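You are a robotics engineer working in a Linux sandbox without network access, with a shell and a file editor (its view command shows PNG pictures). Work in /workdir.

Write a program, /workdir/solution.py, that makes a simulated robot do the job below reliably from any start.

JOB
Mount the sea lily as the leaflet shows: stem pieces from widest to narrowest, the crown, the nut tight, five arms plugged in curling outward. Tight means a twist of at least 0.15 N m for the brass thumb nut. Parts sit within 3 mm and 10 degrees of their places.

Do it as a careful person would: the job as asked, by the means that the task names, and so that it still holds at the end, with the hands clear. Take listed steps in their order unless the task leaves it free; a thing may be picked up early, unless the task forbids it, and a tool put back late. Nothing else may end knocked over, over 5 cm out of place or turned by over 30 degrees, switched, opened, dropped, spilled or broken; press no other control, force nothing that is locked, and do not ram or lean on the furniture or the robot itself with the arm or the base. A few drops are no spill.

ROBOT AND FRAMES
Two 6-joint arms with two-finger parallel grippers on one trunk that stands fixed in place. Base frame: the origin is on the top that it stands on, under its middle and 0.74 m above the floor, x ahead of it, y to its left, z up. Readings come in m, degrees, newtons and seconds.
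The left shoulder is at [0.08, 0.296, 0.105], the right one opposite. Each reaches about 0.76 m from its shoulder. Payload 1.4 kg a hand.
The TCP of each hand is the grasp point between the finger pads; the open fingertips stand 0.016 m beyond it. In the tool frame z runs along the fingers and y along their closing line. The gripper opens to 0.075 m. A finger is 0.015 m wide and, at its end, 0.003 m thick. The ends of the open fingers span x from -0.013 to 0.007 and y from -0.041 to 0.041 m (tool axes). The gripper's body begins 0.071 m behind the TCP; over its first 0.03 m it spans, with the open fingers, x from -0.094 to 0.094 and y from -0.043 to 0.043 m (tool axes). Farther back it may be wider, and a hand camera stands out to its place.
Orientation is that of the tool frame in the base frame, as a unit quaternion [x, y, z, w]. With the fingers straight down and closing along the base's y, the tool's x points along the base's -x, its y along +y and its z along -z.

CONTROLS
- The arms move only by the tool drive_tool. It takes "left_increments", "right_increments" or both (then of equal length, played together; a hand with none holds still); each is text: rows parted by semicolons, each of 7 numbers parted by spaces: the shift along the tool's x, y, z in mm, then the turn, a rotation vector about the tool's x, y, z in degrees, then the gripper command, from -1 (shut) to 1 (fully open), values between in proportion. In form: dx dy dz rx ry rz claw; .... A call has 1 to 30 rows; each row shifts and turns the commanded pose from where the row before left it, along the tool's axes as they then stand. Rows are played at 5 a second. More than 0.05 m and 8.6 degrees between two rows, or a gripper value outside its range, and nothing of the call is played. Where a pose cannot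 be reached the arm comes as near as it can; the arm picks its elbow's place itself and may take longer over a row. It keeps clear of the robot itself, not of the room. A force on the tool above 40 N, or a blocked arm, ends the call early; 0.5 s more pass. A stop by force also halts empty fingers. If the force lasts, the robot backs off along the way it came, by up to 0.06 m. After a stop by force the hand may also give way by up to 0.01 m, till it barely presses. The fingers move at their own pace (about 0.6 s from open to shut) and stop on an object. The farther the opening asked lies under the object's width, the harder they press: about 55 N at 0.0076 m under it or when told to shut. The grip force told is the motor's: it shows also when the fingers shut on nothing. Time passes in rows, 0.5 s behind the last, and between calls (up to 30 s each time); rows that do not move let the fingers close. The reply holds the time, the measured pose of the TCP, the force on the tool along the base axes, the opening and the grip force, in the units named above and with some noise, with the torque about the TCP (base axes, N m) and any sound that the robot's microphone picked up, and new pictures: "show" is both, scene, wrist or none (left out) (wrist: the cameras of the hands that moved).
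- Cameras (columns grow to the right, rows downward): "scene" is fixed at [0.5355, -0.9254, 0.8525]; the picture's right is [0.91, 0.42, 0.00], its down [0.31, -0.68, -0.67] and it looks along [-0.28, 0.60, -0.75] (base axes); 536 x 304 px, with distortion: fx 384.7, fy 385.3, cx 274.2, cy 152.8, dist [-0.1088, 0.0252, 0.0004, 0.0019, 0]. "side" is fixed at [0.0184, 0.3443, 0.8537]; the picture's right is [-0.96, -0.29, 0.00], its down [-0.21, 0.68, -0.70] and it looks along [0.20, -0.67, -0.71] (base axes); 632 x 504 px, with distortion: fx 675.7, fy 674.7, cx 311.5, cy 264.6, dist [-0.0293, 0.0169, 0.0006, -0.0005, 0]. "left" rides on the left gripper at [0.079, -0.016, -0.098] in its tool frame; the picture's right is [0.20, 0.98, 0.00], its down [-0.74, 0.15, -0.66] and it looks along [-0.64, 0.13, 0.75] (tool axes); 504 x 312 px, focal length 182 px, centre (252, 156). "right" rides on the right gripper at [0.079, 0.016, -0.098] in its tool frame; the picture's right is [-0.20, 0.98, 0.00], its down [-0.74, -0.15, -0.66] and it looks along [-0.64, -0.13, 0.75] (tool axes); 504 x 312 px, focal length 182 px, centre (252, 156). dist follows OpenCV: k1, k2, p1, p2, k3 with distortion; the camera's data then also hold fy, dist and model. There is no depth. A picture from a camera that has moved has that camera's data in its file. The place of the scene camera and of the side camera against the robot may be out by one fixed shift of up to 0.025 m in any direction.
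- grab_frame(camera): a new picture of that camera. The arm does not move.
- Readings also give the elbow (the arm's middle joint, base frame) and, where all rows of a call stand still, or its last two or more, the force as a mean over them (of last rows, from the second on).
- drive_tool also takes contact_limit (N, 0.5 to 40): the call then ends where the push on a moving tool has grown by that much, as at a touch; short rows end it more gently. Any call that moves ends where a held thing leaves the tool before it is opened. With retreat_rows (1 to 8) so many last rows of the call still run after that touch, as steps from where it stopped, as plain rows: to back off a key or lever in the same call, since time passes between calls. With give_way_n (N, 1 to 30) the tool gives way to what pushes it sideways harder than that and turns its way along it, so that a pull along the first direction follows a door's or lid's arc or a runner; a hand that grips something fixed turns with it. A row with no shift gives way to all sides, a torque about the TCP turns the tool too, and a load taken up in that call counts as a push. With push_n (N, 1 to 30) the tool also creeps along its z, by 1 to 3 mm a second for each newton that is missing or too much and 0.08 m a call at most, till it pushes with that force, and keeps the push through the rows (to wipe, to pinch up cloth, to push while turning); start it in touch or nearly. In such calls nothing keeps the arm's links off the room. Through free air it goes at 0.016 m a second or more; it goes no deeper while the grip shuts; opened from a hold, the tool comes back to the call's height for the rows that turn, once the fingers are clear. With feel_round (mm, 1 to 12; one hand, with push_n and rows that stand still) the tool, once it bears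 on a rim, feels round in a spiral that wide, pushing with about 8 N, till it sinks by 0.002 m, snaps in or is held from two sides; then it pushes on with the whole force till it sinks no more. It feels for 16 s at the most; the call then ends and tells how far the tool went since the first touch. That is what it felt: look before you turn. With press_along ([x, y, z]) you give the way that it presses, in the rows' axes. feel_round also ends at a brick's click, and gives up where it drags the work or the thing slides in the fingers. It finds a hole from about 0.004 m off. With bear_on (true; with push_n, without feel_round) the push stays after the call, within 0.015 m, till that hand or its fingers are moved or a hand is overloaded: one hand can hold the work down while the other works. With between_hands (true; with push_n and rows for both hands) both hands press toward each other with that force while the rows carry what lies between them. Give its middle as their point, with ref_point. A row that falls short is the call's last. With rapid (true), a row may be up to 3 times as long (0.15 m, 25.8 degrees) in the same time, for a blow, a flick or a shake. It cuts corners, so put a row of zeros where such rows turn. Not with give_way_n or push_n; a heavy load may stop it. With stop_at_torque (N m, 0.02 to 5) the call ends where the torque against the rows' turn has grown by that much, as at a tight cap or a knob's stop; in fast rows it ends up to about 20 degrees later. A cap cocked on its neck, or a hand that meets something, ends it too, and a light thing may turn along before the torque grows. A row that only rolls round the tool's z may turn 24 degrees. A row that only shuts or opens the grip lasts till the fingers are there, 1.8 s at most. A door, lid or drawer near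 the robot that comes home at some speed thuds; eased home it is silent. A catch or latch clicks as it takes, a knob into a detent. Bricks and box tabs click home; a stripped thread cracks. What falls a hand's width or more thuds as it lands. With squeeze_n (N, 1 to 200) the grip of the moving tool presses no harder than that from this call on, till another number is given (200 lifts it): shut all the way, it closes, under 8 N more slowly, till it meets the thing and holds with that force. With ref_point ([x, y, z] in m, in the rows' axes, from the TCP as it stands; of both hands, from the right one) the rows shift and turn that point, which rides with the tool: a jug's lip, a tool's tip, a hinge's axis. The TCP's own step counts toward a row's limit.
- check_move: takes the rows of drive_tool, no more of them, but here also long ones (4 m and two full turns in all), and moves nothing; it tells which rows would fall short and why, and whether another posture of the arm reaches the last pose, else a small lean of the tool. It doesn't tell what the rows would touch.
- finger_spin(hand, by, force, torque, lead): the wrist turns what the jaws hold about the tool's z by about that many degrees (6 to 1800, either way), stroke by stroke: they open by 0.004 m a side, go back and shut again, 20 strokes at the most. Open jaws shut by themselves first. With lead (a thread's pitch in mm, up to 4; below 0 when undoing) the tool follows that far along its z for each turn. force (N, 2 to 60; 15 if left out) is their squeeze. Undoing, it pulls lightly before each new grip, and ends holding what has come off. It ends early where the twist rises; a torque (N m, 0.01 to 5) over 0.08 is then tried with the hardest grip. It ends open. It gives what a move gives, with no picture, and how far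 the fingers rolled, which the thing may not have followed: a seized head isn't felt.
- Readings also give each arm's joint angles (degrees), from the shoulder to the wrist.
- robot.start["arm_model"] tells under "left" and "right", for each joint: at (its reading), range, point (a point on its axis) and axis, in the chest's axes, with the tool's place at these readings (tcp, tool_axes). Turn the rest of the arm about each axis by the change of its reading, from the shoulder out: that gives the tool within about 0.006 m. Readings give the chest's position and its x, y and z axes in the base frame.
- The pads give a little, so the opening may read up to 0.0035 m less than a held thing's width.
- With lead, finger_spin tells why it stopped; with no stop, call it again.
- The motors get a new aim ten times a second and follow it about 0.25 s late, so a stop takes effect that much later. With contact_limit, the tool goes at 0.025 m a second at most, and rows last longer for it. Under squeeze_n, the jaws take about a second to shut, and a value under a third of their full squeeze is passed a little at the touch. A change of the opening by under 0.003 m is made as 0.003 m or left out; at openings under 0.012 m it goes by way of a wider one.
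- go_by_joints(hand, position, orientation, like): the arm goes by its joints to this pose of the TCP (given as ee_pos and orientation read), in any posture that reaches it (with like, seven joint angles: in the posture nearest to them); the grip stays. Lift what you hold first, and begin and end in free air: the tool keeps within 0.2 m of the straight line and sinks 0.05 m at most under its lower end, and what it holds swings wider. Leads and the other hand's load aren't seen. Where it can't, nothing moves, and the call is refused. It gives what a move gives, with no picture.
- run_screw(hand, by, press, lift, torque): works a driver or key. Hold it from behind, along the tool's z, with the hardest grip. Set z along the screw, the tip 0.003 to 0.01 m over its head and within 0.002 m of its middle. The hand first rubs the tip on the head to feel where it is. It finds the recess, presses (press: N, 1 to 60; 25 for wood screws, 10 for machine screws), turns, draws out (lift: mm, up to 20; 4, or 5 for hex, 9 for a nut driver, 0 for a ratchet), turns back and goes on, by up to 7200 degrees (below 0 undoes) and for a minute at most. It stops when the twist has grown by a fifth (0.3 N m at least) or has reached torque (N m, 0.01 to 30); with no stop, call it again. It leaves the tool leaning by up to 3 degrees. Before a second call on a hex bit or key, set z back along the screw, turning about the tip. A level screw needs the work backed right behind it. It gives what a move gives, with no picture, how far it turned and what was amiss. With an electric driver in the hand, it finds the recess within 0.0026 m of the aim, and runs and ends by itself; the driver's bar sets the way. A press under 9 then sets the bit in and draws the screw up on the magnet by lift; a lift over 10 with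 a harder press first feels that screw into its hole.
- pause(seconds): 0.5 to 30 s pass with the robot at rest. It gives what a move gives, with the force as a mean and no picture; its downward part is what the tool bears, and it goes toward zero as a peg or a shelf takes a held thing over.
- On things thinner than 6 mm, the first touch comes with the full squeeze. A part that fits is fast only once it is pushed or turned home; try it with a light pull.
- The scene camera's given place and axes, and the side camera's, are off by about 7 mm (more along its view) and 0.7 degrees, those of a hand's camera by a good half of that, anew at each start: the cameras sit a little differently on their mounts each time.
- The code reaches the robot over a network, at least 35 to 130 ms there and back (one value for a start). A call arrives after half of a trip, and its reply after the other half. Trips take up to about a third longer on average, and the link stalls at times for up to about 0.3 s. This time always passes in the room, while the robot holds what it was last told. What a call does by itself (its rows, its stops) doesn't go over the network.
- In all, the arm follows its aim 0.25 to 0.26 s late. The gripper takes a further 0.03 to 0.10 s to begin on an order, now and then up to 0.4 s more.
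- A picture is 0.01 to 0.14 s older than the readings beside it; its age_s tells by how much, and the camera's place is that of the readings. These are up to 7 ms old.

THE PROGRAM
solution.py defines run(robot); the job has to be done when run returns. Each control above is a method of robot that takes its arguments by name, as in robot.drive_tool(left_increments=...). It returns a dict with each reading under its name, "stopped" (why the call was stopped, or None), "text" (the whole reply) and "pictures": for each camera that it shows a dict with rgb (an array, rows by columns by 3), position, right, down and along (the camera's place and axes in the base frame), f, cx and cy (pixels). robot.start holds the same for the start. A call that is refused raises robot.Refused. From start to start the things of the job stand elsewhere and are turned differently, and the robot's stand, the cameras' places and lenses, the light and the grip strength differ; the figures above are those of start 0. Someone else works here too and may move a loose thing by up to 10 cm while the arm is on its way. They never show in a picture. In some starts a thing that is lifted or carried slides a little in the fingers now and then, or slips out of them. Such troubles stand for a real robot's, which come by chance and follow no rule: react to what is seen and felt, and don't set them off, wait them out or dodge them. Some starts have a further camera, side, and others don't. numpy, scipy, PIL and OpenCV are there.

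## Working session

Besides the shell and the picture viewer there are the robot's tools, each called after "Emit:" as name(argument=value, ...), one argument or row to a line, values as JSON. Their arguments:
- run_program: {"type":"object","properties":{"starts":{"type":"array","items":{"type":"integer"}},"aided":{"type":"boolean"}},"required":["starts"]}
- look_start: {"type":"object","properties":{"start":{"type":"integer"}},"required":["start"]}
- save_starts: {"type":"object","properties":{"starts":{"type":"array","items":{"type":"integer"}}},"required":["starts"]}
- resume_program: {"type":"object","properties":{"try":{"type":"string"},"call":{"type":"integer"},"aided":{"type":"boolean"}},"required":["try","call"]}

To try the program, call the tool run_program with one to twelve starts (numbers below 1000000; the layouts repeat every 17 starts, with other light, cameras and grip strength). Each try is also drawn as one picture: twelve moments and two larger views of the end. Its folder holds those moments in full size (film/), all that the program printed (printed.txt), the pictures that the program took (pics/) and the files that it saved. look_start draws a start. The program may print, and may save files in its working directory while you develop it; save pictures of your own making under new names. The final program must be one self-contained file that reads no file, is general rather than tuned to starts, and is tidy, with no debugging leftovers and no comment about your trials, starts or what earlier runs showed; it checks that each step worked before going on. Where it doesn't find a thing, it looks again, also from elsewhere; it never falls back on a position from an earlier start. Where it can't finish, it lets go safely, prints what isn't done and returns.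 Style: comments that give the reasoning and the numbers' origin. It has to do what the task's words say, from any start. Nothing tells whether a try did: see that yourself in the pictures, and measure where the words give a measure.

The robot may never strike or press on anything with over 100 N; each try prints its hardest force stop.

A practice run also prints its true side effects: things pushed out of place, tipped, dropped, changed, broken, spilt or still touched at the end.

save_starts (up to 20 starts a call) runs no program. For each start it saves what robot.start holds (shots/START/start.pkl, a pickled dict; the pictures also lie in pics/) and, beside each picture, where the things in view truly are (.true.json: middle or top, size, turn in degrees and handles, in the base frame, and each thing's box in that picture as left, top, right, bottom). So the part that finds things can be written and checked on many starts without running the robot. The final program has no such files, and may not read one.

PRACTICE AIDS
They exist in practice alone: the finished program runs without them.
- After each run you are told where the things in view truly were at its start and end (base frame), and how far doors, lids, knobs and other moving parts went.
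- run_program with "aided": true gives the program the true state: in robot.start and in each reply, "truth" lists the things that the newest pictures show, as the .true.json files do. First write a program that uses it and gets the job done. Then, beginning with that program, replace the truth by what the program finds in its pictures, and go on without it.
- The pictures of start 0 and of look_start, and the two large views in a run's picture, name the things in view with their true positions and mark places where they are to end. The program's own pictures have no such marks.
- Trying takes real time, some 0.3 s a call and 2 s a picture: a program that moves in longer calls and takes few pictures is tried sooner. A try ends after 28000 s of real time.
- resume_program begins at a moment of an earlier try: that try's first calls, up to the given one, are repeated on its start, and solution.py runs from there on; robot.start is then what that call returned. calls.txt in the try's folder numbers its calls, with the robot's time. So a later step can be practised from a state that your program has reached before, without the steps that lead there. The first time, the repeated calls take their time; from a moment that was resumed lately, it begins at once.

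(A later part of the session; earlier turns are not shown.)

View /workdir/pics/v.png

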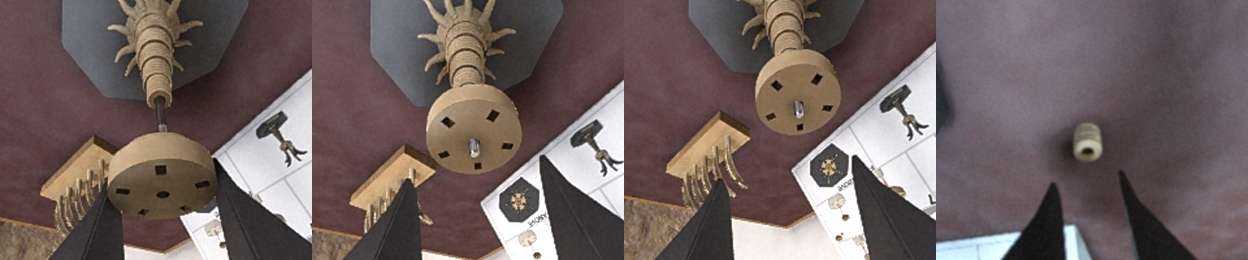

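```bash
cd /workdir && wc src/* && cat src/a_core.py src/e_hand.py
```

```text
   219   1024   8575 src/a_core.py
   200   1248   9756 src/b_view.py
   189   1350   9846 src/c_find.py
   123    917   6644 src/d_shapes.py
   101    699   4456 src/d_t_parts.py
    96    764   5729 src/d_u_fallen.py
   315   2128  16195 src/e_hand.py
   224   1524  11828 src/f_job.py
   204   1352  11164 src/g_parts.py
   152   1040   8297 src/h_stack.py
   484   2841  25069 src/i_arms.py
  2307  14887 117559 total
from collections import namedtuple
from contextlib import suppress
from functools import lru_cache
from itertools import chain, islice, product

import cv2
import numpy as np
from scipy.linalg import block_diag
from scipy.ndimage import gaussian_filter1d, maximum_filter1d
from scipy.spatial.transform import Rotation

UP = np.array([0.0, 0.0, 1.0])
EYE = np.eye(3)


class Trouble(Exception):
    """A step could not be done or did not work."""


# ---------------------------------------------------------------- geometry

def rot(vector):
    return cv2.Rodrigues(np.asarray(vector, float))[0]


def rotvec(matrix):
    return Rotation.from_matrix(matrix).as_rotvec()


def frame(position, axes=EYE):
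    pose = np.eye(4)
    pose[:3, :3], pose[:3, 3] = axes, position
    return pose


def place(pose, points):
    """Points given in a frame, seen from outside it."""
    return np.asarray(points) @ pose[:3, :3].T + pose[:3, 3]


def inverse(pose):
    return frame(-pose[:3, :3].T @ pose[:3, 3], pose[:3, :3].T)


def shifted(pose, by):
    return frame(pose[:3, 3] + by, pose[:3, :3])


def gap(a, b):
    """Shift and turn (base axes) that take pose a to pose b."""
    return np.r_[b[:3, 3] - a[:3, 3], rotvec(b[:3, :3] @ a[:3, :3].T)]


def stepped(pose, by):
    return frame(pose[:3, 3] + by[:3], rot(by[3:]) @ pose[:3, :3])


def heading(degrees):
    a = np.radians(degrees)
    return np.stack([np.cos(a), np.sin(a), np.zeros_like(a)], -1)


def bearing(vector):
    return np.degrees(np.arctan2(vector[1], vector[0]))


def wrap(degrees, period=360):
    return (degrees + period / 2) % period - period / 2


def yawed(degrees):
    return rot(UP * np.radians(degrees))


def facing(yaw, lean):
    """Tool axes with a level closing line: the hand camera looks toward yaw, and the
    fingers lean that way from straight down."""
    return yawed(yaw) @ np.diag([-1.0, 1.0, -1.0]) @ rot([0, -np.radians(lean), 0])


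def lean_of(pose):
    """The lean with which facing() gives these tool axes."""
    return np.degrees(np.arctan2(-pose[2, 0], -pose[2, 2]))


def backed(pose, by=0.04):
    """Where the hand is before it slides its fingers round a thing."""
    return shifted(pose, -by * pose[:3, 2])


def norm(vector):
    return np.linalg.norm(vector, axis=-1)


# ---------------------------------------------------------------- the arm

class Kinematics:
    """The right arm as the motors see it. Angles are in radians."""
    JOINTS = [0, 1, 3, 4, 5, 6]  # the third reading is a joint that this arm lacks

    def __init__(self, start):
        model, chest = start['arm_model']['right'], np.array(start['chest position'])
        self.zero = np.radians(model['at'])[self.JOINTS]
        self.limits = np.radians(model['range'])[self.JOINTS]
        self.points = np.array(model['point'])[self.JOINTS] + chest
        axes = np.array(model['axis'])[self.JOINTS]
        self.axes = axes / norm(axes)[:, None]
        self.tool = frame(model['tcp'] + chest, Rotation.from_matrix(np.array(model['tool_axes']).T).as_matrix())
        self.foot = self.points[0] * [1, 1, 0]

    def chain(self, q):
        """The tool's pose, and each joint's axis and point."""
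        turn, shift, axes, points = EYE, np.zeros(3), np.zeros((6, 3)), np.zeros((6, 3))
        for k in range(6):
            axes[k], points[k] = turn @ self.axes[k], turn @ self.points[k] + shift
            turn = turn @ rot(self.axes[k] * (q[k] - self.zero[k]))
            shift = points[k] - turn @ self.points[k]
        return frame(shift, turn) @ self.tool, axes, points

    def jacobian(self, q):
        pose, axes, points = self.chain(q)
        return pose, np.vstack([np.cross(axes, pose[:3, 3] - points).T, axes.T])

    def solve(self, pose, near=None):
        """Joint angles for a pose, elbow up, or None. The limits are not looked at."""
        if near is None:
            turn = bearing(pose[:3, 3] - self.foot)
            near = np.radians([turn, 15, 80, 60, 90, wrap(turn - bearing(pose[:3, 1]) + 90)])
        q = np.array(near, float)
        for _ in range(40):
            now, jac = self.jacobian(q)
            error = gap(now, pose)
            if np.abs(error).max() < 1e-5:
                return q
            step = jac.T @ np.linalg.solve(jac @ jac.T + 1e-5 * np.eye(6), error)
            q += step * min(1, 0.45 / np.abs(step).max())
        return None

    def room(self, q):
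        """Degrees left to the nearest joint limit."""
        if q is None:
            return -99
        return np.degrees(np.minimum(q - self.limits[:, 0], self.limits[:, 1] - q).min())


class Model:
    """Where the hand and its camera truly are, given the motors' readings.

    The stand leans, each joint has a false zero, sags under its load and has play, and the
    camera sits a little off its drawn place. All of it is new at each start and is found by
    calibrate(). The figures are the typical value and the spread of each kind of error.
    """
    ZERO, SAG, SLACK, PLAY, STAND, MOUNT = (slice(0, 6), slice(6, 12), slice(12, 18), slice(18, 24),
                                            slice(24, 30), slice(30, 36))
    DEG = np.pi / 180
    TYPICAL = np.r_[np.zeros(6),
                    np.array([0, 0.04, 0.15, 0.35, 1.0, 0.5]) * DEG,
                    np.zeros(6),
                    np.array([-0.12, -0.01, -0.02, 0, -0.05, -0.01]) * DEG,
                    -0.008, 0, 0, 0, -0.85 * DEG, 0,
                    np.zeros(6)]
    SPREAD = np.r_[np.array([0.001, 0.5, 0.4, 2.5, 2.5, 3.5]) * DEG,
                   np.array([0.001, 0.1, 0.15, 0.4, 1.0, 1.0]) * DEG,
                   np.array([0.001, 0.1, 0.001, 0.3, 0.5, 0.5]) * DEG,
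                   np.array([0.04, 0.02, 0.02, 0.02, 0.04, 0.04]) * DEG,
                   1e-5, 1e-5, 0.003, 0.2 * DEG, 0.3 * DEG, 0.001 * DEG,
                   0.005, 0.003, 0.005, [0.25 * DEG] * 3]
    MASSES = np.array([1.4, 1.0, 0.45, 0.4, 0.6])  # kg, upper arm to hand; only their ratios matter

    def __init__(self, start):
        self.arm = Kinematics(start)
        self.drawn_mount = inverse(self.arm.tool) @ camera_pose(start['pictures']['right'])
        self.x = self.TYPICAL.copy()

    def joints(self, reply):
        """Joint angles, finer than their readings: the tool's and the camera's poses tell more digits."""
        q = np.radians(reply['right_joint angles'])[Kinematics.JOINTS]
        pose, jac = self.arm.jacobian(q)
        told = frame(reply['right_ee_pos'], Rotation.from_quat(reply['right_orientation']).as_matrix())
        rows = [(np.eye(6), np.zeros(6), [6e-4] * 6), (jac, gap(pose, told), [1e-4] * 3 + [8e-4] * 3)]
        if 'right' in reply.get('pictures', {}):
            told = camera_pose(reply['pictures']['right']) @ inverse(self.drawn_mount)
            rows.append((jac, gap(pose, told), [1e-4] * 3 + [1e-4] * 3))
        a = np.vstack([j / np.array(s)[:, None] for j, _, s in rows])
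        return q + np.linalg.lstsq(a, np.concatenate([e / s for _, e, s in rows]), rcond=None)[0]

    def errors(self, q, side, x):
        """True minus read joint angles; side tells which way each joint last turned."""
        pose, axes, at = self.arm.chain(q)
        middles = np.array([(at[1] + at[2]) / 2, (at[2] + at[3]) / 2, (at[3] + at[4]) / 2,
                            at[5], at[5] + 0.02 * pose[:3, 2]])
        levers = np.cross(UP, axes)
        carried = np.arange(1, 6)[None] >= np.arange(6)[:, None]
        torque = -9.81 * (carried * self.MASSES * np.einsum('jmk,jk->jm', middles - at[:, None], levers)).sum(1)
        return x[self.ZERO] + x[self.SAG] * torque + x[self.SLACK] * np.tanh(torque / 0.1) + x[self.PLAY] * side

    def stand(self, x):
        at = self.arm.points[0]
        return stepped(frame(at), x[self.STAND]) @ frame(-at)

    def tool(self, q, side=0, x=None):
        x = self.x if x is None else x
        return self.stand(x) @ self.arm.chain(q + self.errors(q, side, x))[0]

    def mount(self, x=None):
        return stepped(self.drawn_mount, (self.x if x is None else x)[self.MOUNT])

    def readings_for(self, pose, side=0, near=None):
        """The joint readings at which the tool truly has this pose, or None."""
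        true = self.arm.solve(inverse(self.stand(self.x)) @ pose, near)
        if true is None:
            return None
        return true - self.errors(true - self.errors(true, side, self.x), side, self.x)


def camera_pose(picture):
    axes = np.array([picture['right'], picture['down'], picture['along']]).T
    return frame(picture['position'], Rotation.from_matrix(axes).as_matrix())


# ---------------------------------------------------------------- moving

NO_LOAD = np.zeros((0, 4))
LINK_BALLS = 14


def block(middle, top, radius=0.0, half=(0, 0), yaw=0.0, foot=-1.0):
    """An upright obstacle: a box with half sides `half`, grown by `radius`."""
    return np.array([[middle[0], middle[1], yaw, *half, radius, foot, top]])


@lru_cache(None)
def hand_balls(opening):
    """The gripper as balls (x, y, z, radius) in the tool frame."""
    balls = [(0.079, 0.015, -0.098, 0.024), (0.04, 0.01, -0.115, 0.018)]  # the camera and its stalk
    for z in (0.012, 0.006, 0, -0.008, -0.018, -0.03, -0.046, -0.066):
        # Each finger is a wedge that thickens and widens toward a slide as long as the gripper's body.
        radius = np.interp(-z, [-0.013, 0.008, 0.017, 0.052], [0.0016, 0.0033, 0.005, 0.0155])
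        front, back = 0.006 - radius, (0.85 * z - 0.019 if z > -0.05 else -0.096) + radius
        for x in np.linspace(front, min(front, back), 2 + int(abs(front - back) / (1.6 * radius))):
            balls += [(x, side * (opening / 2 + radius), z, radius) for side in (1, -1)]
    balls += [(x, y, -0.086, 0.018) for x in np.linspace(-0.08, -0.006, 5) for y in np.linspace(-0.03, 0.03, 4)]
    return np.array(balls)


def clearance(balls, blocks):
    """The least distance from any ball to any block or to the table."""
    dx, dy = balls[:, None, 0] - blocks[:, 0], balls[:, None, 1] - blocks[:, 1]
    cos, sin = np.cos(blocks[:, 2]), np.sin(blocks[:, 2])
    level = np.hypot(np.maximum(np.abs(dx * cos + dy * sin) - blocks[:, 3], 0),
                     np.maximum(np.abs(dy * cos - dx * sin) - blocks[:, 4], 0)) - blocks[:, 5]
    upright = np.maximum(balls[:, None, 2] - blocks[:, 7], blocks[:, 6] - balls[:, None, 2])
    apart = np.hypot(np.maximum(level, 0), np.maximum(upright, 0)) + np.minimum(np.maximum(level, upright), 0)
    return (np.minimum(apart.min(1), balls[:, 2]) - balls[:, 3]).min()


class Hand:
    """The right hand, driven in true coordinates."""

    def __init__(self, robot):
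        self.robot, self.model = robot, Model(robot.start)
        self.arm = self.model.arm
        self.q, self.side = self.model.joints(robot.start), np.zeros(6)
        self.opening = robot.start['right_width']  # the opening last asked for
        self.load = NO_LOAD  # what it holds, as balls in the tool frame
        self.note(robot.start)

    def note(self, reply):
        q = self.model.joints(reply)
        self.side = self.side_at(q)
        self.q, self.reply, self.width = q, reply, reply['right_width']
        self.force = np.array(reply.get('right_mean force', reply['right_ft_force']))
        self.halted = bool(reply.get('stopped')) or 'out of reach' in reply['text']
        self.view = View(self.model, reply, self.side) if 'right' in reply.get('pictures', {}) else None

    def side_at(self, q):
        return np.clip(self.side + (q - self.q) / np.radians(0.12), -1, 1)

    @property
    def pose(self):
        return self.model.tool(self.q, self.side)

    def joints_for(self, pose, near=None, room=1.5):
        """Readings for a true pose that keep `room` degrees off the joints' limits, or None."""
        q = self.model.readings_for(pose, 0, near)
        return q if self.arm.room(q) >= room else None

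    def rows(self, poses, first=None):
        """Rows that lead through poses as the motors read them.

        They start from the reading, not from the last command, so whatever the arm trails by
        is carried along and made up for.
        """
        last, rows = self.arm.chain(self.q if first is None else first)[0], []
        for pose in poses:
            step = inverse(last) @ pose
            rows.append([*step[:3, 3] * 1000, *np.degrees(rotvec(step[:3, :3]))])
            last = pose
        return rows

    def call(self, control, rows, **options):
        claw = np.clip(self.opening / 0.0375 - 1, -1, 1)
        text = ';'.join(' '.join(f'{value:.4f}' for value in [*row, claw]) for row in rows)
        try:
            return getattr(self.robot, control)(right_increments=text, **options)
        except self.robot.Refused as refusal:
            raise Trouble(f'the robot refused a move ({refusal})') from refusal

    def play(self, rows, look=False, **options):
        """Plays rows; False if they were cut short."""
        rows = list(rows) + [[0] * 6] * (2 if look else 0)  # a picture lags, so the hand rests first
        for first in range(0, len(rows), 30):
            if look and first + 30 >= len(rows):
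                options['show'] = 'wrist'
            self.note(self.call('drive_tool', rows[first:first + 30], **options))
            if len(self.load) and self.width < 0.5 * self.held_width:
                self.load = NO_LOAD
                raise Trouble('a part slipped out of the fingers')
            if self.halted:
                return False
        return True

    def line(self, pose, step=0.02, onward=False, shake=0.0, **options):
        """Goes straight to a true pose.

        onward: the rows start at the last aim instead, as they have to when the hand was held back.
        shake: degrees by which the joints swing on the way, which takes the sticking out of them.
        """
        q = self.model.readings_for(pose, self.side, self.q)
        if q is None:
            raise Trouble('a pose is out of reach')
        first = self.aim if onward else self.q
        q = self.model.readings_for(pose, self.side_at(q), q)
        start = self.arm.chain(first)[0]
        way = gap(start, self.arm.chain(q)[0])
        count = int(max(norm(way[:3]) / step, np.degrees(norm(way[3:])) / 6)) + 1
        poses = [stepped(start, way * k / count) for k in range(1, count + 1)]
        if shake:
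            poses += poses[-1:] * 5
            swing = self.arm.jacobian(q)[1] @ np.radians([0.5, 1, -1, 1, 0.8, 0.8]) * shake
            fade = np.minimum(1, np.arange(len(poses))[::-1] / 4)
            poses = [stepped(p, swing * f * (-1) ** k) for k, (p, f) in enumerate(zip(poses[::-1], fade[::-1]))][::-1]
        self.aim = q
        return self.play(self.rows(poses, first), **options)

    def settle(self, pose, within=0.0008, tries=4):
        """Friction leaves the arm a millimetre or two off; a few nudges take that out.

        False if the hand stays far off: something is in its way, and more nudges would only press harder.
        """
        before = np.zeros(3)
        for _ in range(tries):
            off = gap(self.pose, pose)
            blocked = norm(before) > 0.003 and norm(off[:3] - before) < 0.3 * norm(before)
            if blocked or norm(off[:3]) < within and np.degrees(norm(off[3:])) < 1:
                break
            before = off[:3]
            self.line(stepped(pose, -0.25 * off), shake=1.0)
        return norm(gap(self.pose, pose)[:3]) < 0.004

    def touch(self, point, start, depth):
        """Lowers a held point (tool frame) from `start` until it is held up. Returns its height there."""
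        axes = self.pose[:3, :3]
        self.settle(frame(start - axes @ point, axes), 0.001, 2)
        self.aim = self.q
        for down in np.arange(0.004, depth + 0.003, 0.004):
            self.line(frame(start - down * UP - axes @ point, axes), 0.002, onward=True, shake=1.0)
            z = place(self.pose, point)[2]
            if z > start[2] - down + 0.0025:
                self.line(frame([*start[:2], z + 0.003] - axes @ point, axes), onward=True)
                return z
        raise Trouble('felt nothing where the part is to go')

    def feed(self, point, mouth, depth, taps=50):
        """Lowers a held point (tool frame) by `depth` into the hole at `mouth`. False if it finds no way in.

        Neither hole nor hand is known to better than a millimetre. So wherever the point is held up,
        the hole is taken to be less likely there, and the point is tried again at the likeliest place.
        """
        axes, bias, end = self.pose[:3, :3], np.zeros(2), mouth[2] - depth

        def go(xy, height, shake=1.0):
            self.line(frame(np.r_[xy + bias, height] - axes @ point, axes), 0.002, onward=True, shake=shake)
            return place(self.pose, point)

        round_it = level_grid([0, 0], 0.006, 0.0002, 0)[..., :2].reshape(-1, 2)
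        at_first = (1 + (norm(round_it) / 0.0012) ** 2) ** -2
        self.aim, odds, middle, spot, z = self.q, at_first, mouth[:2], mouth[:2], place(self.pose, point)[2]
        rims, stuck, deepest = [mouth[2] - 0.001], 0, mouth[2]
        for _ in range(taps):
            aim = max(z - 0.006, end - 0.002) - 0.0015 * stuck
            at = go(spot, aim)
            say('   tap', stuck, (spot - mouth[:2]) * 1000, 'aim %.1f' % ((aim - mouth[2]) * 1000), (at - mouth) * 1000, self.force)
            if at[2] < end + 0.0005:
                return True
            sunk = np.median(rims[-7:]) - at[2]
            if sunk > 0.0015 and stuck < (6 if sunk > 0.004 else 2):
                # It is in, or on the lip. A close fit jams easily, so it is pressed harder before it is lifted.
                stuck, spot, z = stuck + 1, at[:2], at[2]
                if z < deepest - 0.001:
                    stuck, odds, middle, deepest = 0, at_first, spot, z
                continue
            bias += 0.3 * (spot - at[:2])
            if at[2] < aim + 0.002 or sunk < -0.012:
                z = aim
            else:
                rims += [at[2]] * (not stuck)
                odds = odds * (1 - 0.8 * np.exp(-(norm(middle + round_it - at[:2]) / 0.0009) ** 2))
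                odds = odds * (1 - 0.3 * np.exp(-(norm(middle + round_it - spot) / 0.0009) ** 2))
                if sunk > 0.0005 and len(rims) > 4:  # on the chamfer, so the hole is near
                    odds = odds * (1 + 10 * np.exp(-(norm(middle + round_it - at[:2]) / 0.0013) ** 2))
                go(spot, at[2] + 0.001, 0)
                spot, z, stuck = middle + round_it[odds.argmax()], at[2] + 0.002, 0
                go(spot, z + 0.001)
        return False

    def look(self):
        self.play([], look=True)
        return self.view

    def grip(self, opening, **options):
        self.opening = opening
        self.play([[0] * 6] * 3, **options)

    def hold(self, load):
        self.load, self.held_width = load, self.width

    def release(self, opening, **options):
        self.load = NO_LOAD
        self.grip(opening, **options)

    def balls(self, q, opening=None, load=None):
        """Hand, load, wrist and forearm as balls in the room."""
        pose, axes, at = self.arm.chain(q + self.model.errors(q, 0, self.model.x))
        opening = max(self.opening, self.width) if opening is None else opening
        local = np.vstack([hand_balls(round(opening, 3)), self.load if load is None else load])
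        knuckle = place(pose, [-0.044, 0, -0.125])
        links = [np.linspace(a, b, n) for a, b, n in ((knuckle, at[4], 3), (at[4], at[3], 3), (at[3], at[2], 7))]
        motor = at[4] - 0.028 * axes[4]  # that of the fifth joint stands out of the wrist
        middles = place(self.model.stand(self.model.x), np.vstack([place(pose, local[:, :3]), *links, motor]))
        return np.c_[middles, np.r_[local[:, 3], [0.036] * LINK_BALLS]]

    def between(self, a, b, step):
        """Joint angles from a to b, so close that the hand moves by about `step` between them."""
        tools = [self.arm.chain(q)[0] for q in np.linspace(a, b, 9)]
        ways = np.array([gap(p, n) for p, n in zip(tools, tools[1:])])
        count = int(8 * max(norm(ways[:, :3]).max(), 0.25 * norm(ways[:, 3:]).max()) / step) + 1
        return np.linspace(a, b, count + 1)[1:]

    def stops(self, ends):
        """Places that a way between these joint angles might pass: the likely ones, then random ones without end."""
        poses = [self.model.tool(q) for q in ends]
        likely = [shifted(pose, UP * up - pose[:3, 2] * back + pose[:3, 1] * aside) for up, back, aside in (
            (0.04, 0, 0), (0, 0.06, 0), (0.09, 0, 0), (0.14, 0, 0), (0.02, 0.12, 0), (0.07, 0, 0.07), (0.07, 0, -0.07))
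                  for pose in poses]
        likely += [frame(self.arm.foot + out * heading(turn) + z * UP, facing(turn, lean))
                   for out, z, lean in ((0.26, 0.32, 42), (0.4, 0.25, 35), (0.17, 0.23, 25), (0.18, 0.13, 5), (0.4, 0.33, 52))
                   for turn in (bearing(pose[:3, 3] - self.arm.foot) for pose in poses)]
        yield from (q for q in map(self.joints_for, likely) if q is not None)
        dice = np.random.default_rng(0)
        while True:
            q = ends[0] + dice.choice([0, 0, 0.5, 1, 1]) * (ends[1] - ends[0]) + dice.normal(0, dice.choice([0.06, 0.15, 0.3]), 6)
            if self.arm.room(q) > 2:
                yield q

    def route(self, goal, blocks, margin=0.015, tries=24):
        """Joint angles to pass on a way to the goal that keeps `margin` from the blocks, or None.

        From either end a tree of clear moves grows by one stop after the other, until the two meet.
        """
        ends = [self.q, goal]
        balls_at = [self.balls(q) for q in ends]
        tight = [room - 0.3 * abs(room) - 0.0005 for room in (clearance(balls, blocks) for balls in balls_at)]

        def roomy(q):
            """Near a tight start or goal, the room asked for grows with the distance from it."""
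            balls = self.balls(q)
            return clearance(balls, blocks) > min(margin, *(t + 0.15 * norm(balls - b).mean() for t, b in zip(tight, balls_at)))

        def passes(a, b):
            path = self.between(a, b, 0.008)
            return all(map(roomy, chain(path[3::6], path)))

        if passes(*ends):
            return ends
        trees = [[[q]] for q in ends]
        for q in filter(roomy, islice(self.stops(ends), tries)):
            ways = []
            for tree in trees:
                nearest = tree[:1] + sorted(tree[1:], key=lambda way: norm(way[-1] - q))[:3]
                tree += islice((way + [q] for way in nearest if passes(way[-1], q)), 1)
                ways += tree[-1:] * (tree[-1][-1] is q)
            if len(ways) == 2:
                way, short = ways[0] + ways[1][-2::-1], [self.q]
                while len(way) > 1:
                    way = way[next(k for k in range(len(way) - 1, 0, -1) if k == 1 or passes(way[0], way[k])):]
                    short.append(way[0])
                return short
        return None

    def paced(self, a, b, blocks):
        """Joint angles for the rows from a to b: slow at the ends and near obstacles, as a fast arm strays more."""
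        path, last = self.between(a, b, 0.004), 0
        for k, q in enumerate(path, 1):
            stride = np.clip(min(clearance(self.balls(q), blocks) / 0.008, 1 + 0.7 * min(k, len(path) - k)), 2, 7)
            if k - last >= stride or k == len(path):
                last = k
                yield q

    def travel(self, pose, blocks, look=False):
        """Goes to a pose through free air."""
        for _ in range(3):
            goal = self.joints_for(pose)
            ways = (self.route(goal, blocks, *effort) for effort in ((0.03, 40), (0.015, 400), (0.008, 400)))
            way = None if goal is None else next(filter(None, ways), None)
            if way is None:
                raise Trouble('found no clear way for the arm')
            path = [self.arm.chain(q)[0] for a, b in zip(way, way[1:]) for q in self.paced(a, b, blocks)]
            played = self.play(self.rows(path), look=look)
            if self.reply['stopped'] or played and norm(gap(self.pose, pose)[:3]) > 0.025:
                raise Trouble('the arm met something on its way')
            if played:
                return self.view
        raise Trouble('the arm did not get to its goal')

    def allowed(self, poses):
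        """Whether the robot would let the hand, opened as it is now, pass these poses without meeting itself."""
        joints = [self.q]
        for q in map(self.joints_for, poses):
            if q is None:
                return False
            joints += list(self.between(joints[-1], q, 0.15))
        rows = self.rows(self.arm.chain(q)[0] for q in joints[1:])
        return 'fall short' not in self.call('check_move', rows)['text']
```

```bash
cd /workdir && cat src/f_job.py src/g_parts.py
```

```text
# ---------------------------------------------------------------- the job

ROD_TOP, CROWN_TOP, HOLDFAST_TOP, SLAB_TOP = 0.176, 0.166, 0.036, 0.026
ARM_OPENING = 0.02
PLAY = 8  # degrees by which the hand swings round a plugged arm before the crown follows
RAISED = np.array([0, 0, 0, 0, 0, 0, 1, 1])  # a block's heights
# Hand poses to look from: distance and bearing from the arm's foot, height, turn of the camera from that
# bearing, lean. They pass over or short of the rod and exercise every joint.
SURVEY = [(0.27, -60, 0.15, 45, 0), (0.25, -60, 0.15, 100, 0), (0.2, -55, 0.2, 45, 20), (0.16, -35, 0.15, 0, -4),
          (0.15, 0, 0.15, 0, -4), (0.15, 35, 0.15, 0, -4), (0.17, 65, 0.16, 0, 0), (0.23, 65, 0.15, -100, 0),
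          (0.22, 55, 0.21, -50, 28), (0.25, 30, 0.22, -35, 30), (0.24, 5, 0.25, 0, 32), (0.27, -15, 0.22, 35, 27),
          (0.3, -35, 0.195, 20, 15), (0.37, -35, 0.2, 35, 30), (0.38, -15, 0.22, -15, 27)]


def name_of(disc):
    name = min((n for n in PARTS if PARTS[n].kind == disc.kind), key=lambda n: abs(PARTS[n].radius - disc.radius))
    return name if abs(PARTS[name].radius - disc.radius) < 0.0015 else None


def low_grip(axes, name):
    """The TCP's height at which the hand passes 3.5 mm over the table, or skims it for a thin arm."""
    balls = hand_balls(0.03)
    return (0.0005 if name == 'arm' else 0.0035) - (balls[:, :3] @ axes[2] - balls[:, 3]).min()


def ahead_of(pose):
    """The spot of the table that the fingers point at."""
    return place(pose, [0, 0, pose[2, 3] / -pose[2, 2]])


def astray(x, home):
    """1 at the 5 cm or 30 degrees that a thing may be out of place."""
    return max(norm(x[:2] - home[:2]) / 0.05, abs(wrap(np.degrees(x[2] - home[2]))) / 30)


def opening_for(name):
    return ARM_OPENING + 0.01 if name == 'arm' else min(0.075, 2 * PARTS[name].radius + 0.015)


class Job:
    def __init__(self, robot):
        self.hand = Hand(robot)
        self.foot = self.hand.arm.foot
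        self.base = self.holder = self.crown = None  # each (x, y, yaw)
        self.easel = np.zeros((0, 8))
        self.loose = {}  # name: pose, of the parts that stand or lie about
        self.mounted, self.offsets = [], []
        self.waiting, self.plugged = list(range(5)), []  # the holder's and the crown's holes that have an arm
        self.unchecked = []  # the sockets that have not been in sight since they got their arms
        self.carried = self.held = None  # the name of the part in the hand, and its pose there
        self.last_seen = self.foot + 0.2 * heading(0)  # where to look first for a missing part
        self.base_home = self.holder_home = None  # how base and holder are to be left, once they have been moved
        self.troubles = []
        self.base_turns = False  # whether the base goes along when the crown is turned

    # ---- the scene

    def polar(self, out, turn, z, twist, lean):
        return frame(self.foot + out * heading(turn) + z * UP, facing(turn + twist, lean))

    def turn_to(self, point):
        return bearing(point[:2] - self.foot[:2])

    def twist_of(self, pose):
        """By how much the hand's camera looks to the left of straight out."""
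        return wrap(bearing(pose[:3, 1]) - 90 - self.turn_to(pose[:3, 3]))

    @property
    def rod(self):
        return np.r_[self.base[:2], 0]

    @property
    def stack_top(self):
        return HOLDFAST_TOP + sum(PARTS[name].height for name in self.mounted)

    def stand_of(self, hole, holder=None):
        """The frame of the arm in a hole of the holder. Its peg has play, so it leans toward its curl."""
        pose = flat_pose(self.holder if holder is None else holder)
        return pose @ frame([0.034 * (hole - 2), 0, 0.02], yawed(90) @ rot([0, ARM_LEAN, 0]))

    def socket_of(self, k):
        """The frame of an arm seated in a socket of the crown."""
        turn = np.degrees(self.crown[2]) + 72 * k
        return frame(np.r_[self.crown[:2], CROWN_TOP] + SOCKET_OUT * heading(turn), yawed(turn))

    def blocks(self, but=()):
        """Everything that the arm has to keep clear of. `but` may name parts, 'holder' and sockets."""
        blocks = [self.easel, block([0, 0], 1.0, 0.045)]
        if 'foot' not in but:
            blocks.append(block(self.foot, 0.16, 0.045))
        blocks += [part_blocks(name, pose) for name, pose in self.loose.items() if name not in but]
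        if self.base is not None:
            if 'slab' not in but:
                corners = place(flat_pose(self.base), SLAB.corners)
                for corner, side in zip(corners, np.roll(corners, -1, 0) - corners):
                    middle = corner + side / 2 + 0.025 * heading(bearing(side) + 90)
                    blocks.append(block(middle, SLAB_TOP + 0.001, 0.001, (norm(side) / 2, 0.025), np.radians(bearing(side))))
            z = HOLDFAST_TOP
            blocks += [block(self.rod, z, 0.03), block(self.rod, ROD_TOP, 0.003)]
            for part in map(PARTS.get, self.mounted):
                blocks.append(block(self.rod, z + part.height, part.radius, foot=z))
                z += part.height
        if self.holder is not None and 'holder' not in but:
            blocks.append(block(self.holder, 0.021, 0, (0.09, 0.03), self.holder[2]))
            blocks += [part_blocks('arm', self.stand_of(hole)) for hole in self.waiting]
        blocks += [part_blocks('arm', self.socket_of(k)) for k in self.plugged if k not in but]
        return np.vstack(blocks)

    def floor_at(self, points):
        """The height of the table, the slab or the holder under each point."""
        floor = np.zeros(np.shape(points)[:-1])
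        for shape, x in ((SLAB, self.base), (HOLDER, self.holder)):
            corners = place(flat_pose(x), shape.corners)
            inward = np.cross(UP, np.roll(corners, -1, 0) - corners)
            floor = np.where((points @ inward.T > (corners * inward).sum(1)).all(-1), corners[0, 2], floor)
        return floor

    def clear(self, poses, opening, blocks, margin=0.004, room=3):
        """Whether the empty hand can take these poses, that far from the blocks and off the table."""
        for pose in poses:
            q = self.hand.joints_for(pose, room=room)
            if q is None:
                return False
            if clearance(self.hand.balls(q, opening, NO_LOAD) + margin * np.r_[UP, 0], blocks + margin * RAISED) < margin:
                return False
        return True

    # ---- looking

    def look_at(self, point, distances, twists=(0, 20, -20, 40, -40), slopes=(42, 35, 50, 28, 58), liked=lambda eye: True):
        """A picture that shows the point between its top and the fingers, 19 or 11 degrees off the fingers' way.

        The camera takes the first distance, slope (from upright) and twist that it can and that is `liked`.
        None if there is no such place.
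        """
        hand, blocks = self.hand, self.blocks()
        for distance, off, slope, twist in product(distances, (19, 11), slopes, twists):
            turn = self.turn_to(point) + twist
            eye, axes = point - distance * facing(turn, slope)[:, 2], facing(turn, slope - off)
            pose = frame(eye - axes @ hand.model.mount()[:3, 3], axes)
            if liked(eye) and self.can_look_from(pose, blocks):
                return hand.travel(pose, blocks, look=True)
        return None

    def can_look_from(self, pose, blocks, off_foot=0.07):
        hand, q = self.hand, self.hand.joints_for(pose, room=3)
        return (q is not None and clearance(hand.balls(q), blocks) > 0.012 and self.off_foot(q) > off_foot
                and hand.route(q, blocks) is not None)

    def off_foot(self, q):
        """How far the hand keeps from the axis of the arm's own pedestal."""
        balls = self.hand.balls(q, 0.075, NO_LOAD)[:-LINK_BALLS]
        return clearance(balls + [0, 0, 1, 0], block(self.foot, 1.17))

    def tour(self, near):
        """Pictures from the places of the survey, first from those that look toward `near`."""
        poses = [self.polar(*stop) for stop in SURVEY]
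        for pose in sorted(poses, key=lambda pose: norm(ahead_of(pose)[:2] - near[:2])):
            if self.can_look_from(pose, self.blocks(), 0):
                yield self.hand.travel(pose, self.blocks(), look=True)

    def locate(self, shape, last, views):
        """Where the slab or the holder is, by these pictures or else by more of them."""
        views = [view for view in views if view is not None]
        share, x = fit_shape(views, shape, last)
        if share > max(0.5, 0.9 * shape.share) and norm(x[:2] - last[:2]) < 0.003:
            return x
        for view in chain(views[-1:], self.tour(last)):
            views = [other for other in views[-2:] if other is not view] + [view]
            x = find_shape(views, shape, last, 0.14)
            if x is not None:
                return x
        raise Trouble(f'the {shape.name} is nowhere to be seen')

    def locate_holder(self, views):
        holder = self.locate(HOLDER, self.holder, views)
        self.holder = np.r_[holder[:2], self.holder[2] + wrap(holder[2] - self.holder[2], np.pi)]

    def face_holder(self, views):
        """The holder is alike at both ends. The arms' curls, paler than the gaps between them, tell its sides apart."""
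        def contrast(holder, view):
            curls = np.vstack([place(self.stand_of(hole, holder), ARM[-5:-1, :3]) for hole in self.waiting])
            points = curls + np.array([0, 0.017, -0.017])[:, None, None] * heading(np.degrees(holder[2]))
            shade, shown = np.log(pale(view.colours(points))), view.sees(points).all(0)
            return ((shade[0] - shade[1:].mean(0)) * shown).mean()

        turned = self.holder + [0, 0, np.pi]
        say('curl', sum(contrast(self.holder, view) for view in views), sum(contrast(turned, view) for view in views))
        if sum(contrast(turned, view) - contrast(self.holder, view) for view in views) > 0.25:
            self.holder = turned

    def take_in(self, views):
        """Notes the parts that stand upright on the table in these pictures."""
        discs = [d for view in views for d in find_discs(view)]
        crowns = [d for d in discs if d.kind == 'crown']
        # A socket of the crown, or the holdfast round the rod, can pass for a stem piece.
        discs = [d for d in discs if d.kind == 'crown' or not any(norm((d.top - c.top)[:2]) < 0.036 for c in crowns)]
        discs = [d for d in discs if norm((d.top - self.rod)[:2]) > 0.06]
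        found = {}
        for group in sorted(group_discs(discs, 0.005), key=len):
            name = name_of(group[0]._replace(radius=np.median([d.radius for d in group[:3]])))
            if name and name not in self.mounted:
                found[name] = frame(group[0].top * [1, 1, 0.5])
        self.loose.update(found)
        return found

    def survey(self, again):
        """Looks at the table from many sides, learns the arm's errors from that, and finds the things."""
        hand = self.hand
        views = [hand.travel(self.polar(*stop), self.blocks(), look=True) for stop in SURVEY]
        calibrate(hand.model, views)
        for _ in range(2):
            spots, misfit = calibrate(hand.model, views, level_marks(views), rounds=8)
        self.easel = easel_blocks(spots)
        self.base = find_shape(views, SLAB, self.foot + 0.32 * heading(0), 0.2)
        self.holder = find_shape(views, HOLDER, self.foot + 0.48 * heading(-18), 0.24)
        if misfit > 1 or self.base is None or self.holder is None:
            raise Trouble('could not make out the base and the holder')
        self.holder[2] = np.radians(self.turn_to(self.holder) + wrap(np.degrees(self.holder[2]) - self.turn_to(self.holder), 180))
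        self.face_holder(views)
        self.take_in(views)
        self.views = views
        save(self, 'survey')

    # ---- taking parts from the table

    def make_out(self, name, views, near, within):
        """(score, pose) of a part that lies about, whichever way up; see fit_fallen()."""
        known = self.blocks(but=['slab', name])
        return fit_fallen(name, [(view, ivory(view, known)) for view in views], self.floor_at, near, within)

    def inspect(self, name, near):
        """Looks closely from two sides for a part that is thought to lie in about this pose. False if it is not there."""
        point, views = waist(name, near)[0], []
        self.hand.opening = 0.075
        for twists in ((-30, -15, -45, 0), (30, 15, 45, 60)):
            views += filter(None, [self.look_at(point, (0.17, 0.2, 0.25, 0.3), twists, (28, 35, 42, 50))])
            if name in self.take_in(views):
                return True
        score, pose = self.make_out(name, views, frame(point), 0.05) if views else (0, near)
        say('inspect', name, len(views), score, pose[:3, 3] * 1000, pose[2, :3])
        if score > 0.45:
            self.loose[name] = pose
        return score > 0.45

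    def seek(self, name):
        """Looks round until the part shows upright. Else it has fallen, and the likeliest blots get a closer look."""
        self.hand.opening, views = 0.075, []
        for view in self.tour(self.last_seen):
            if name in self.take_in([view]):
                return
            views.append(view)
        guesses = [self.make_out(name, [view], frame(ahead_of(view.tool)), 0.18) for view in views]
        guesses = [(score, pose) for score, pose in guesses if -65 < self.turn_to(pose[:3, 3]) < 100]
        for _ in range(4):
            score, best = max(guesses, key=lambda guess: guess[0], default=(0, None))
            if score < 0.3:
                break
            if self.inspect(name, best):
                return
            guesses = [(score, pose) for score, pose in guesses if norm(waist(name, pose)[0] - waist(name, best)[0]) > 0.04]
        raise Trouble(f'the {name} is nowhere to be seen')

    def grasp_on(self, name, pose, yaw, lean, short=0.0):
        """A grasp across a loose part. The TCP stays `short` of its waist."""
        axes = facing(yaw, lean)
        at = waist(name, pose)[0] - short * axes[:, 2]
        return frame([*at[:2], max(at[2], lowest(name, pose) + low_grip(axes, name))], axes)

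    def hover_over(self, grasp):
        out = (grasp[:3, 3] - self.foot) * [1, 1, 0]
        return shifted(grasp, 0.04 * UP + out / norm(out) * np.clip(0.125 - norm(out), 0, 0.03))

    def fits(self, name, grasp, ask=True):
        """Whether a grasp is within reach and clear of other things and of the robot itself.

        Near its own pedestal only the robot can tell; it is asked about a place 4 mm nearer still.
        """
        hand, hover, opening = self.hand, self.hover_over(grasp), opening_for(name)
        if not self.clear([grasp, hover], opening, self.blocks(but=[name, 'foot'] + ['slab'] * bool(grasp[2, 3] > 0.038))):
            return False
        room, turn = self.off_foot(hand.joints_for(grasp)), self.turn_to(grasp[:3, 3])
        if room > 0.08 or room < 0.01 or not ask:
            return room > 0.08
        before = self.polar(0.22, turn, 0.12, np.clip(self.twist_of(grasp), -90, 90), 0)
        return hand.allowed([before] + [shifted(pose, -0.004 * heading(turn)) for pose in (hover, grasp)])

    def lean_for_rod(self, name):
        """The least lean with which the wrist can hold the part over the rod."""
        over = self.rod + (ROD_TOP + PARTS[name].height + 0.016) * UP
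        for lean in range(8, 41, 2):
            if self.hand.joints_for(frame(over, facing(self.turn_to(over), lean)), room=3) is not None:
                return lean
        raise Trouble('the rod is out of reach')

    def final_grasps(self, name, pose):
        """Grasps with which the part can be brought to its place."""
        if upright(name, pose):
            lean, turn = self.lean_for_rod(name), self.turn_to(pose[:3, 3])
            for more, twist in product((0, 8, 16), (0, -20, 20, -40, 40, -60, 60, -80, 80)):
                yield self.grasp_on(name, pose, turn + twist, lean + more)
        elif name == 'arm' and arches(pose):
            for lean in (47, 42, 52):
                yield pose @ stalk_grasp(np.eye(4), 0, lean)

    def grasps(self, name, pose, leans, short=0.0):
        yaws = self.turn_to(pose[:3, 3]) + np.array([-30, -45, 45, -15, -60, 60, 0, -75, 75, -90, 90, -105, 105])
        if not stands(pose):
            yaws = bearing(waist(name, pose)[1]) + np.array([0, 180])
        return [self.grasp_on(name, pose, yaw, lean, short) for lean in leans for yaw in yaws]

    def tipping_grasps(self, name, pose):
        """(grasp, lean to set down at) that stand a fallen part up, or put a crown that is upside down on its rim.

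        Camera and gripper keep the hand between -40 and 48 degrees of lean on the table. A part that is
        set down up to 20 degrees short of upright falls the rest of the way.
        """
        if name == 'arm' or upright(name, pose):
            return
        leans = np.arange(-40, 49, 4)
        for grasp in self.grasps(name, pose, (-10, 20, -40, 48, -32, 40, -24)):
            rise = np.array([facing(0, lean)[2] @ grasp[:3, :3].T @ pose[:3, 2] for lean in leans])
            rise = rise if name == 'crown' else abs(rise)
            if rise.max() > (-0.1 if stands(pose) else 0.94):
                yield grasp, leans[rise.argmax()]

    def spot_for(self, name, held, lean, wanted=lambda pose: True):
        """A pose of the hand that sets the part down on a free spot of the table, or None."""
        here = self.loose[name][:3, 3] if name in self.loose else self.hand.pose[:3, 3]
        spots = [self.foot + out * heading(turn) for out in (0.19, 0.22, 0.25, 0.29) for turn in range(-20, 80, 10)]
        others = self.blocks(but=[name]) + [0, 0, 0, 0, 0, 0, -1, 1]
        for spot, twist in product(sorted(spots, key=lambda s: norm(s - here)), (-40, 40, 0, -60, 60, -100, 100)):
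            pose = frame([0, 0, 0], facing(self.turn_to(spot) + twist, lean) @ held[:3, :3])
            pose = shifted(pose, spot - waist(name, pose)[0])
            goal = pose @ inverse(held)
            rise = max(0.0005 - lowest(name, pose), low_grip(goal[:3, :3], name) - 0.001 * (name != 'arm') - goal[2, 3]) * UP
            pose, goal = shifted(pose, rise), shifted(goal, rise)
            if clearance(part_balls(name, pose) + [0, 0, 0.1, 0], others) > 0.025:
                if self.fits(name, goal, ask=False) and wanted(pose):
                    return goal
        return None

    def plan(self, name):
        """A grasp on a loose part and, unless that grasp will do, where to set the part down for a better one."""
        pose = self.loose[name]
        for grasp in self.final_grasps(name, pose):
            if self.fits(name, grasp):
                return grasp, None

        def handy(there):
            there = settled(name, there)
            ahead = chain(self.final_grasps(name, there), (grasp for grasp, _ in self.tipping_grasps(name, there)))
            return any(self.fits(name, grasp, ask=False) for grasp in ahead)

        # Close to its own foot the arm gets in only by leaning back, and at last with the very fingertips.
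        shifting = ((grasp, lean) for short, leans in ((0, (0, -10, 15, -20, 30, -30, -40, 42)), (0.014, (-15, -28, -38)))
                    for lean in leans for grasp in self.grasps(name, pose, [lean], short))
        for grasp, lean in chain(self.tipping_grasps(name, pose), shifting):
            if self.fits(name, grasp):
                goal = self.spot_for(name, pinched(name, inverse(grasp) @ pose), lean, handy)
                if goal is not None:
                    return grasp, goal
        raise Trouble(f'the {name} is out of reach')

    def pick(self, name, grasp):
        """Lifts a loose part. False if it is no longer there, or the fingers did not get it."""
        hand, before = self.hand, self.loose[name]
        self.last_seen = before[:3, 3]
        view = hand.travel(self.hover_over(grasp), self.blocks(), look=True)
        if name not in self.take_in([view]):
            score, self.loose[name] = self.make_out(name, [view], before, 0)
            say('not seen', name, score, gap(before, self.loose[name]) * 1000)
            if score < 0.45:
                del self.loose[name]
                return False
        if norm(gap(before, self.loose[name]) * [1, 1, 1, 0.02, 0.02, 0.02]) > 0.004:
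            say('moved', name, (self.loose[name] - before)[:3, 3] * 1000)
            return False
        grasp = self.loose[name] @ inverse(before) @ grasp
        hand.line(shifted(grasp, 0.006 * UP), 0.008)
        there = hand.settle(grasp, 0.0012)
        hand.grip(0, look=True)
        say('grip', name, there, hand.width, hand.reply['right_grasp_force'], (inverse(hand.pose) @ self.loose[name])[:3, 3] * 1000)
        if abs(hand.width + 0.002 - 2 * (0.0038 if name == 'arm' else PARTS[name].radius)) > 0.003:
            hand.grip(opening_for(name))
            hand.line(self.hover_over(grasp))
            return False
        self.carry(name, self.loose.pop(name), grasp)
        hand.line(self.hover_over(grasp))
        return True

    def carry(self, name, pose, grasp):
        """Notes how the part lies in the hand. The fingers have drawn it to their middle."""
        self.carried, self.held = name, inverse(self.hand.pose) @ pose
        self.held[1, 3] = (inverse(grasp) @ pose)[1, 3]
        self.held = pinched(name, self.held)
        self.hand.hold(part_balls(name, self.held))

    def put_down(self, goal):
        hand, name = self.hand, self.carried
        hand.travel(self.hover_over(goal), self.blocks())
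        hand.line(shifted(goal, 0.008 * UP))
        hand.settle(goal, 0.0015)
        self.loose[name] = settled(name, hand.pose @ self.held)
        hand.release(opening_for(name))
        hand.line(self.hover_over(goal))
        self.last_seen = goal[:3, 3]

    def take(self, name, anew):
        """Gets a part into the hand so that it can be brought to its place. `anew`: what is known of it may be wrong."""
        if anew and name in self.loose:
            self.last_seen = self.loose.pop(name)[:3, 3]
        for _ in range(16):
            if name not in self.loose:
                self.seek(name)
            self.hand.grip(opening_for(name))
            pose, (grasp, goal) = self.loose[name], self.plan(name)
            say('plan', name, self.loose[name][:3, 3] * 1000, self.twist_of(grasp), lean_of(grasp), None if goal is None else np.r_[goal[:3, 3] * 1000, self.twist_of(goal), lean_of(goal)].round())
            if name == 'arm' and goal is None and self.socket_for(inverse(grasp) @ pose) is None:
                self.turn_crown()
            elif self.pick(name, grasp):
                if goal is None:
                    return
                self.put_down(goal)
                if not upright(name, pose) and not self.inspect(name, self.loose[name]):
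                    del self.loose[name]
        raise Trouble(f'could not take hold of the {name}')
```

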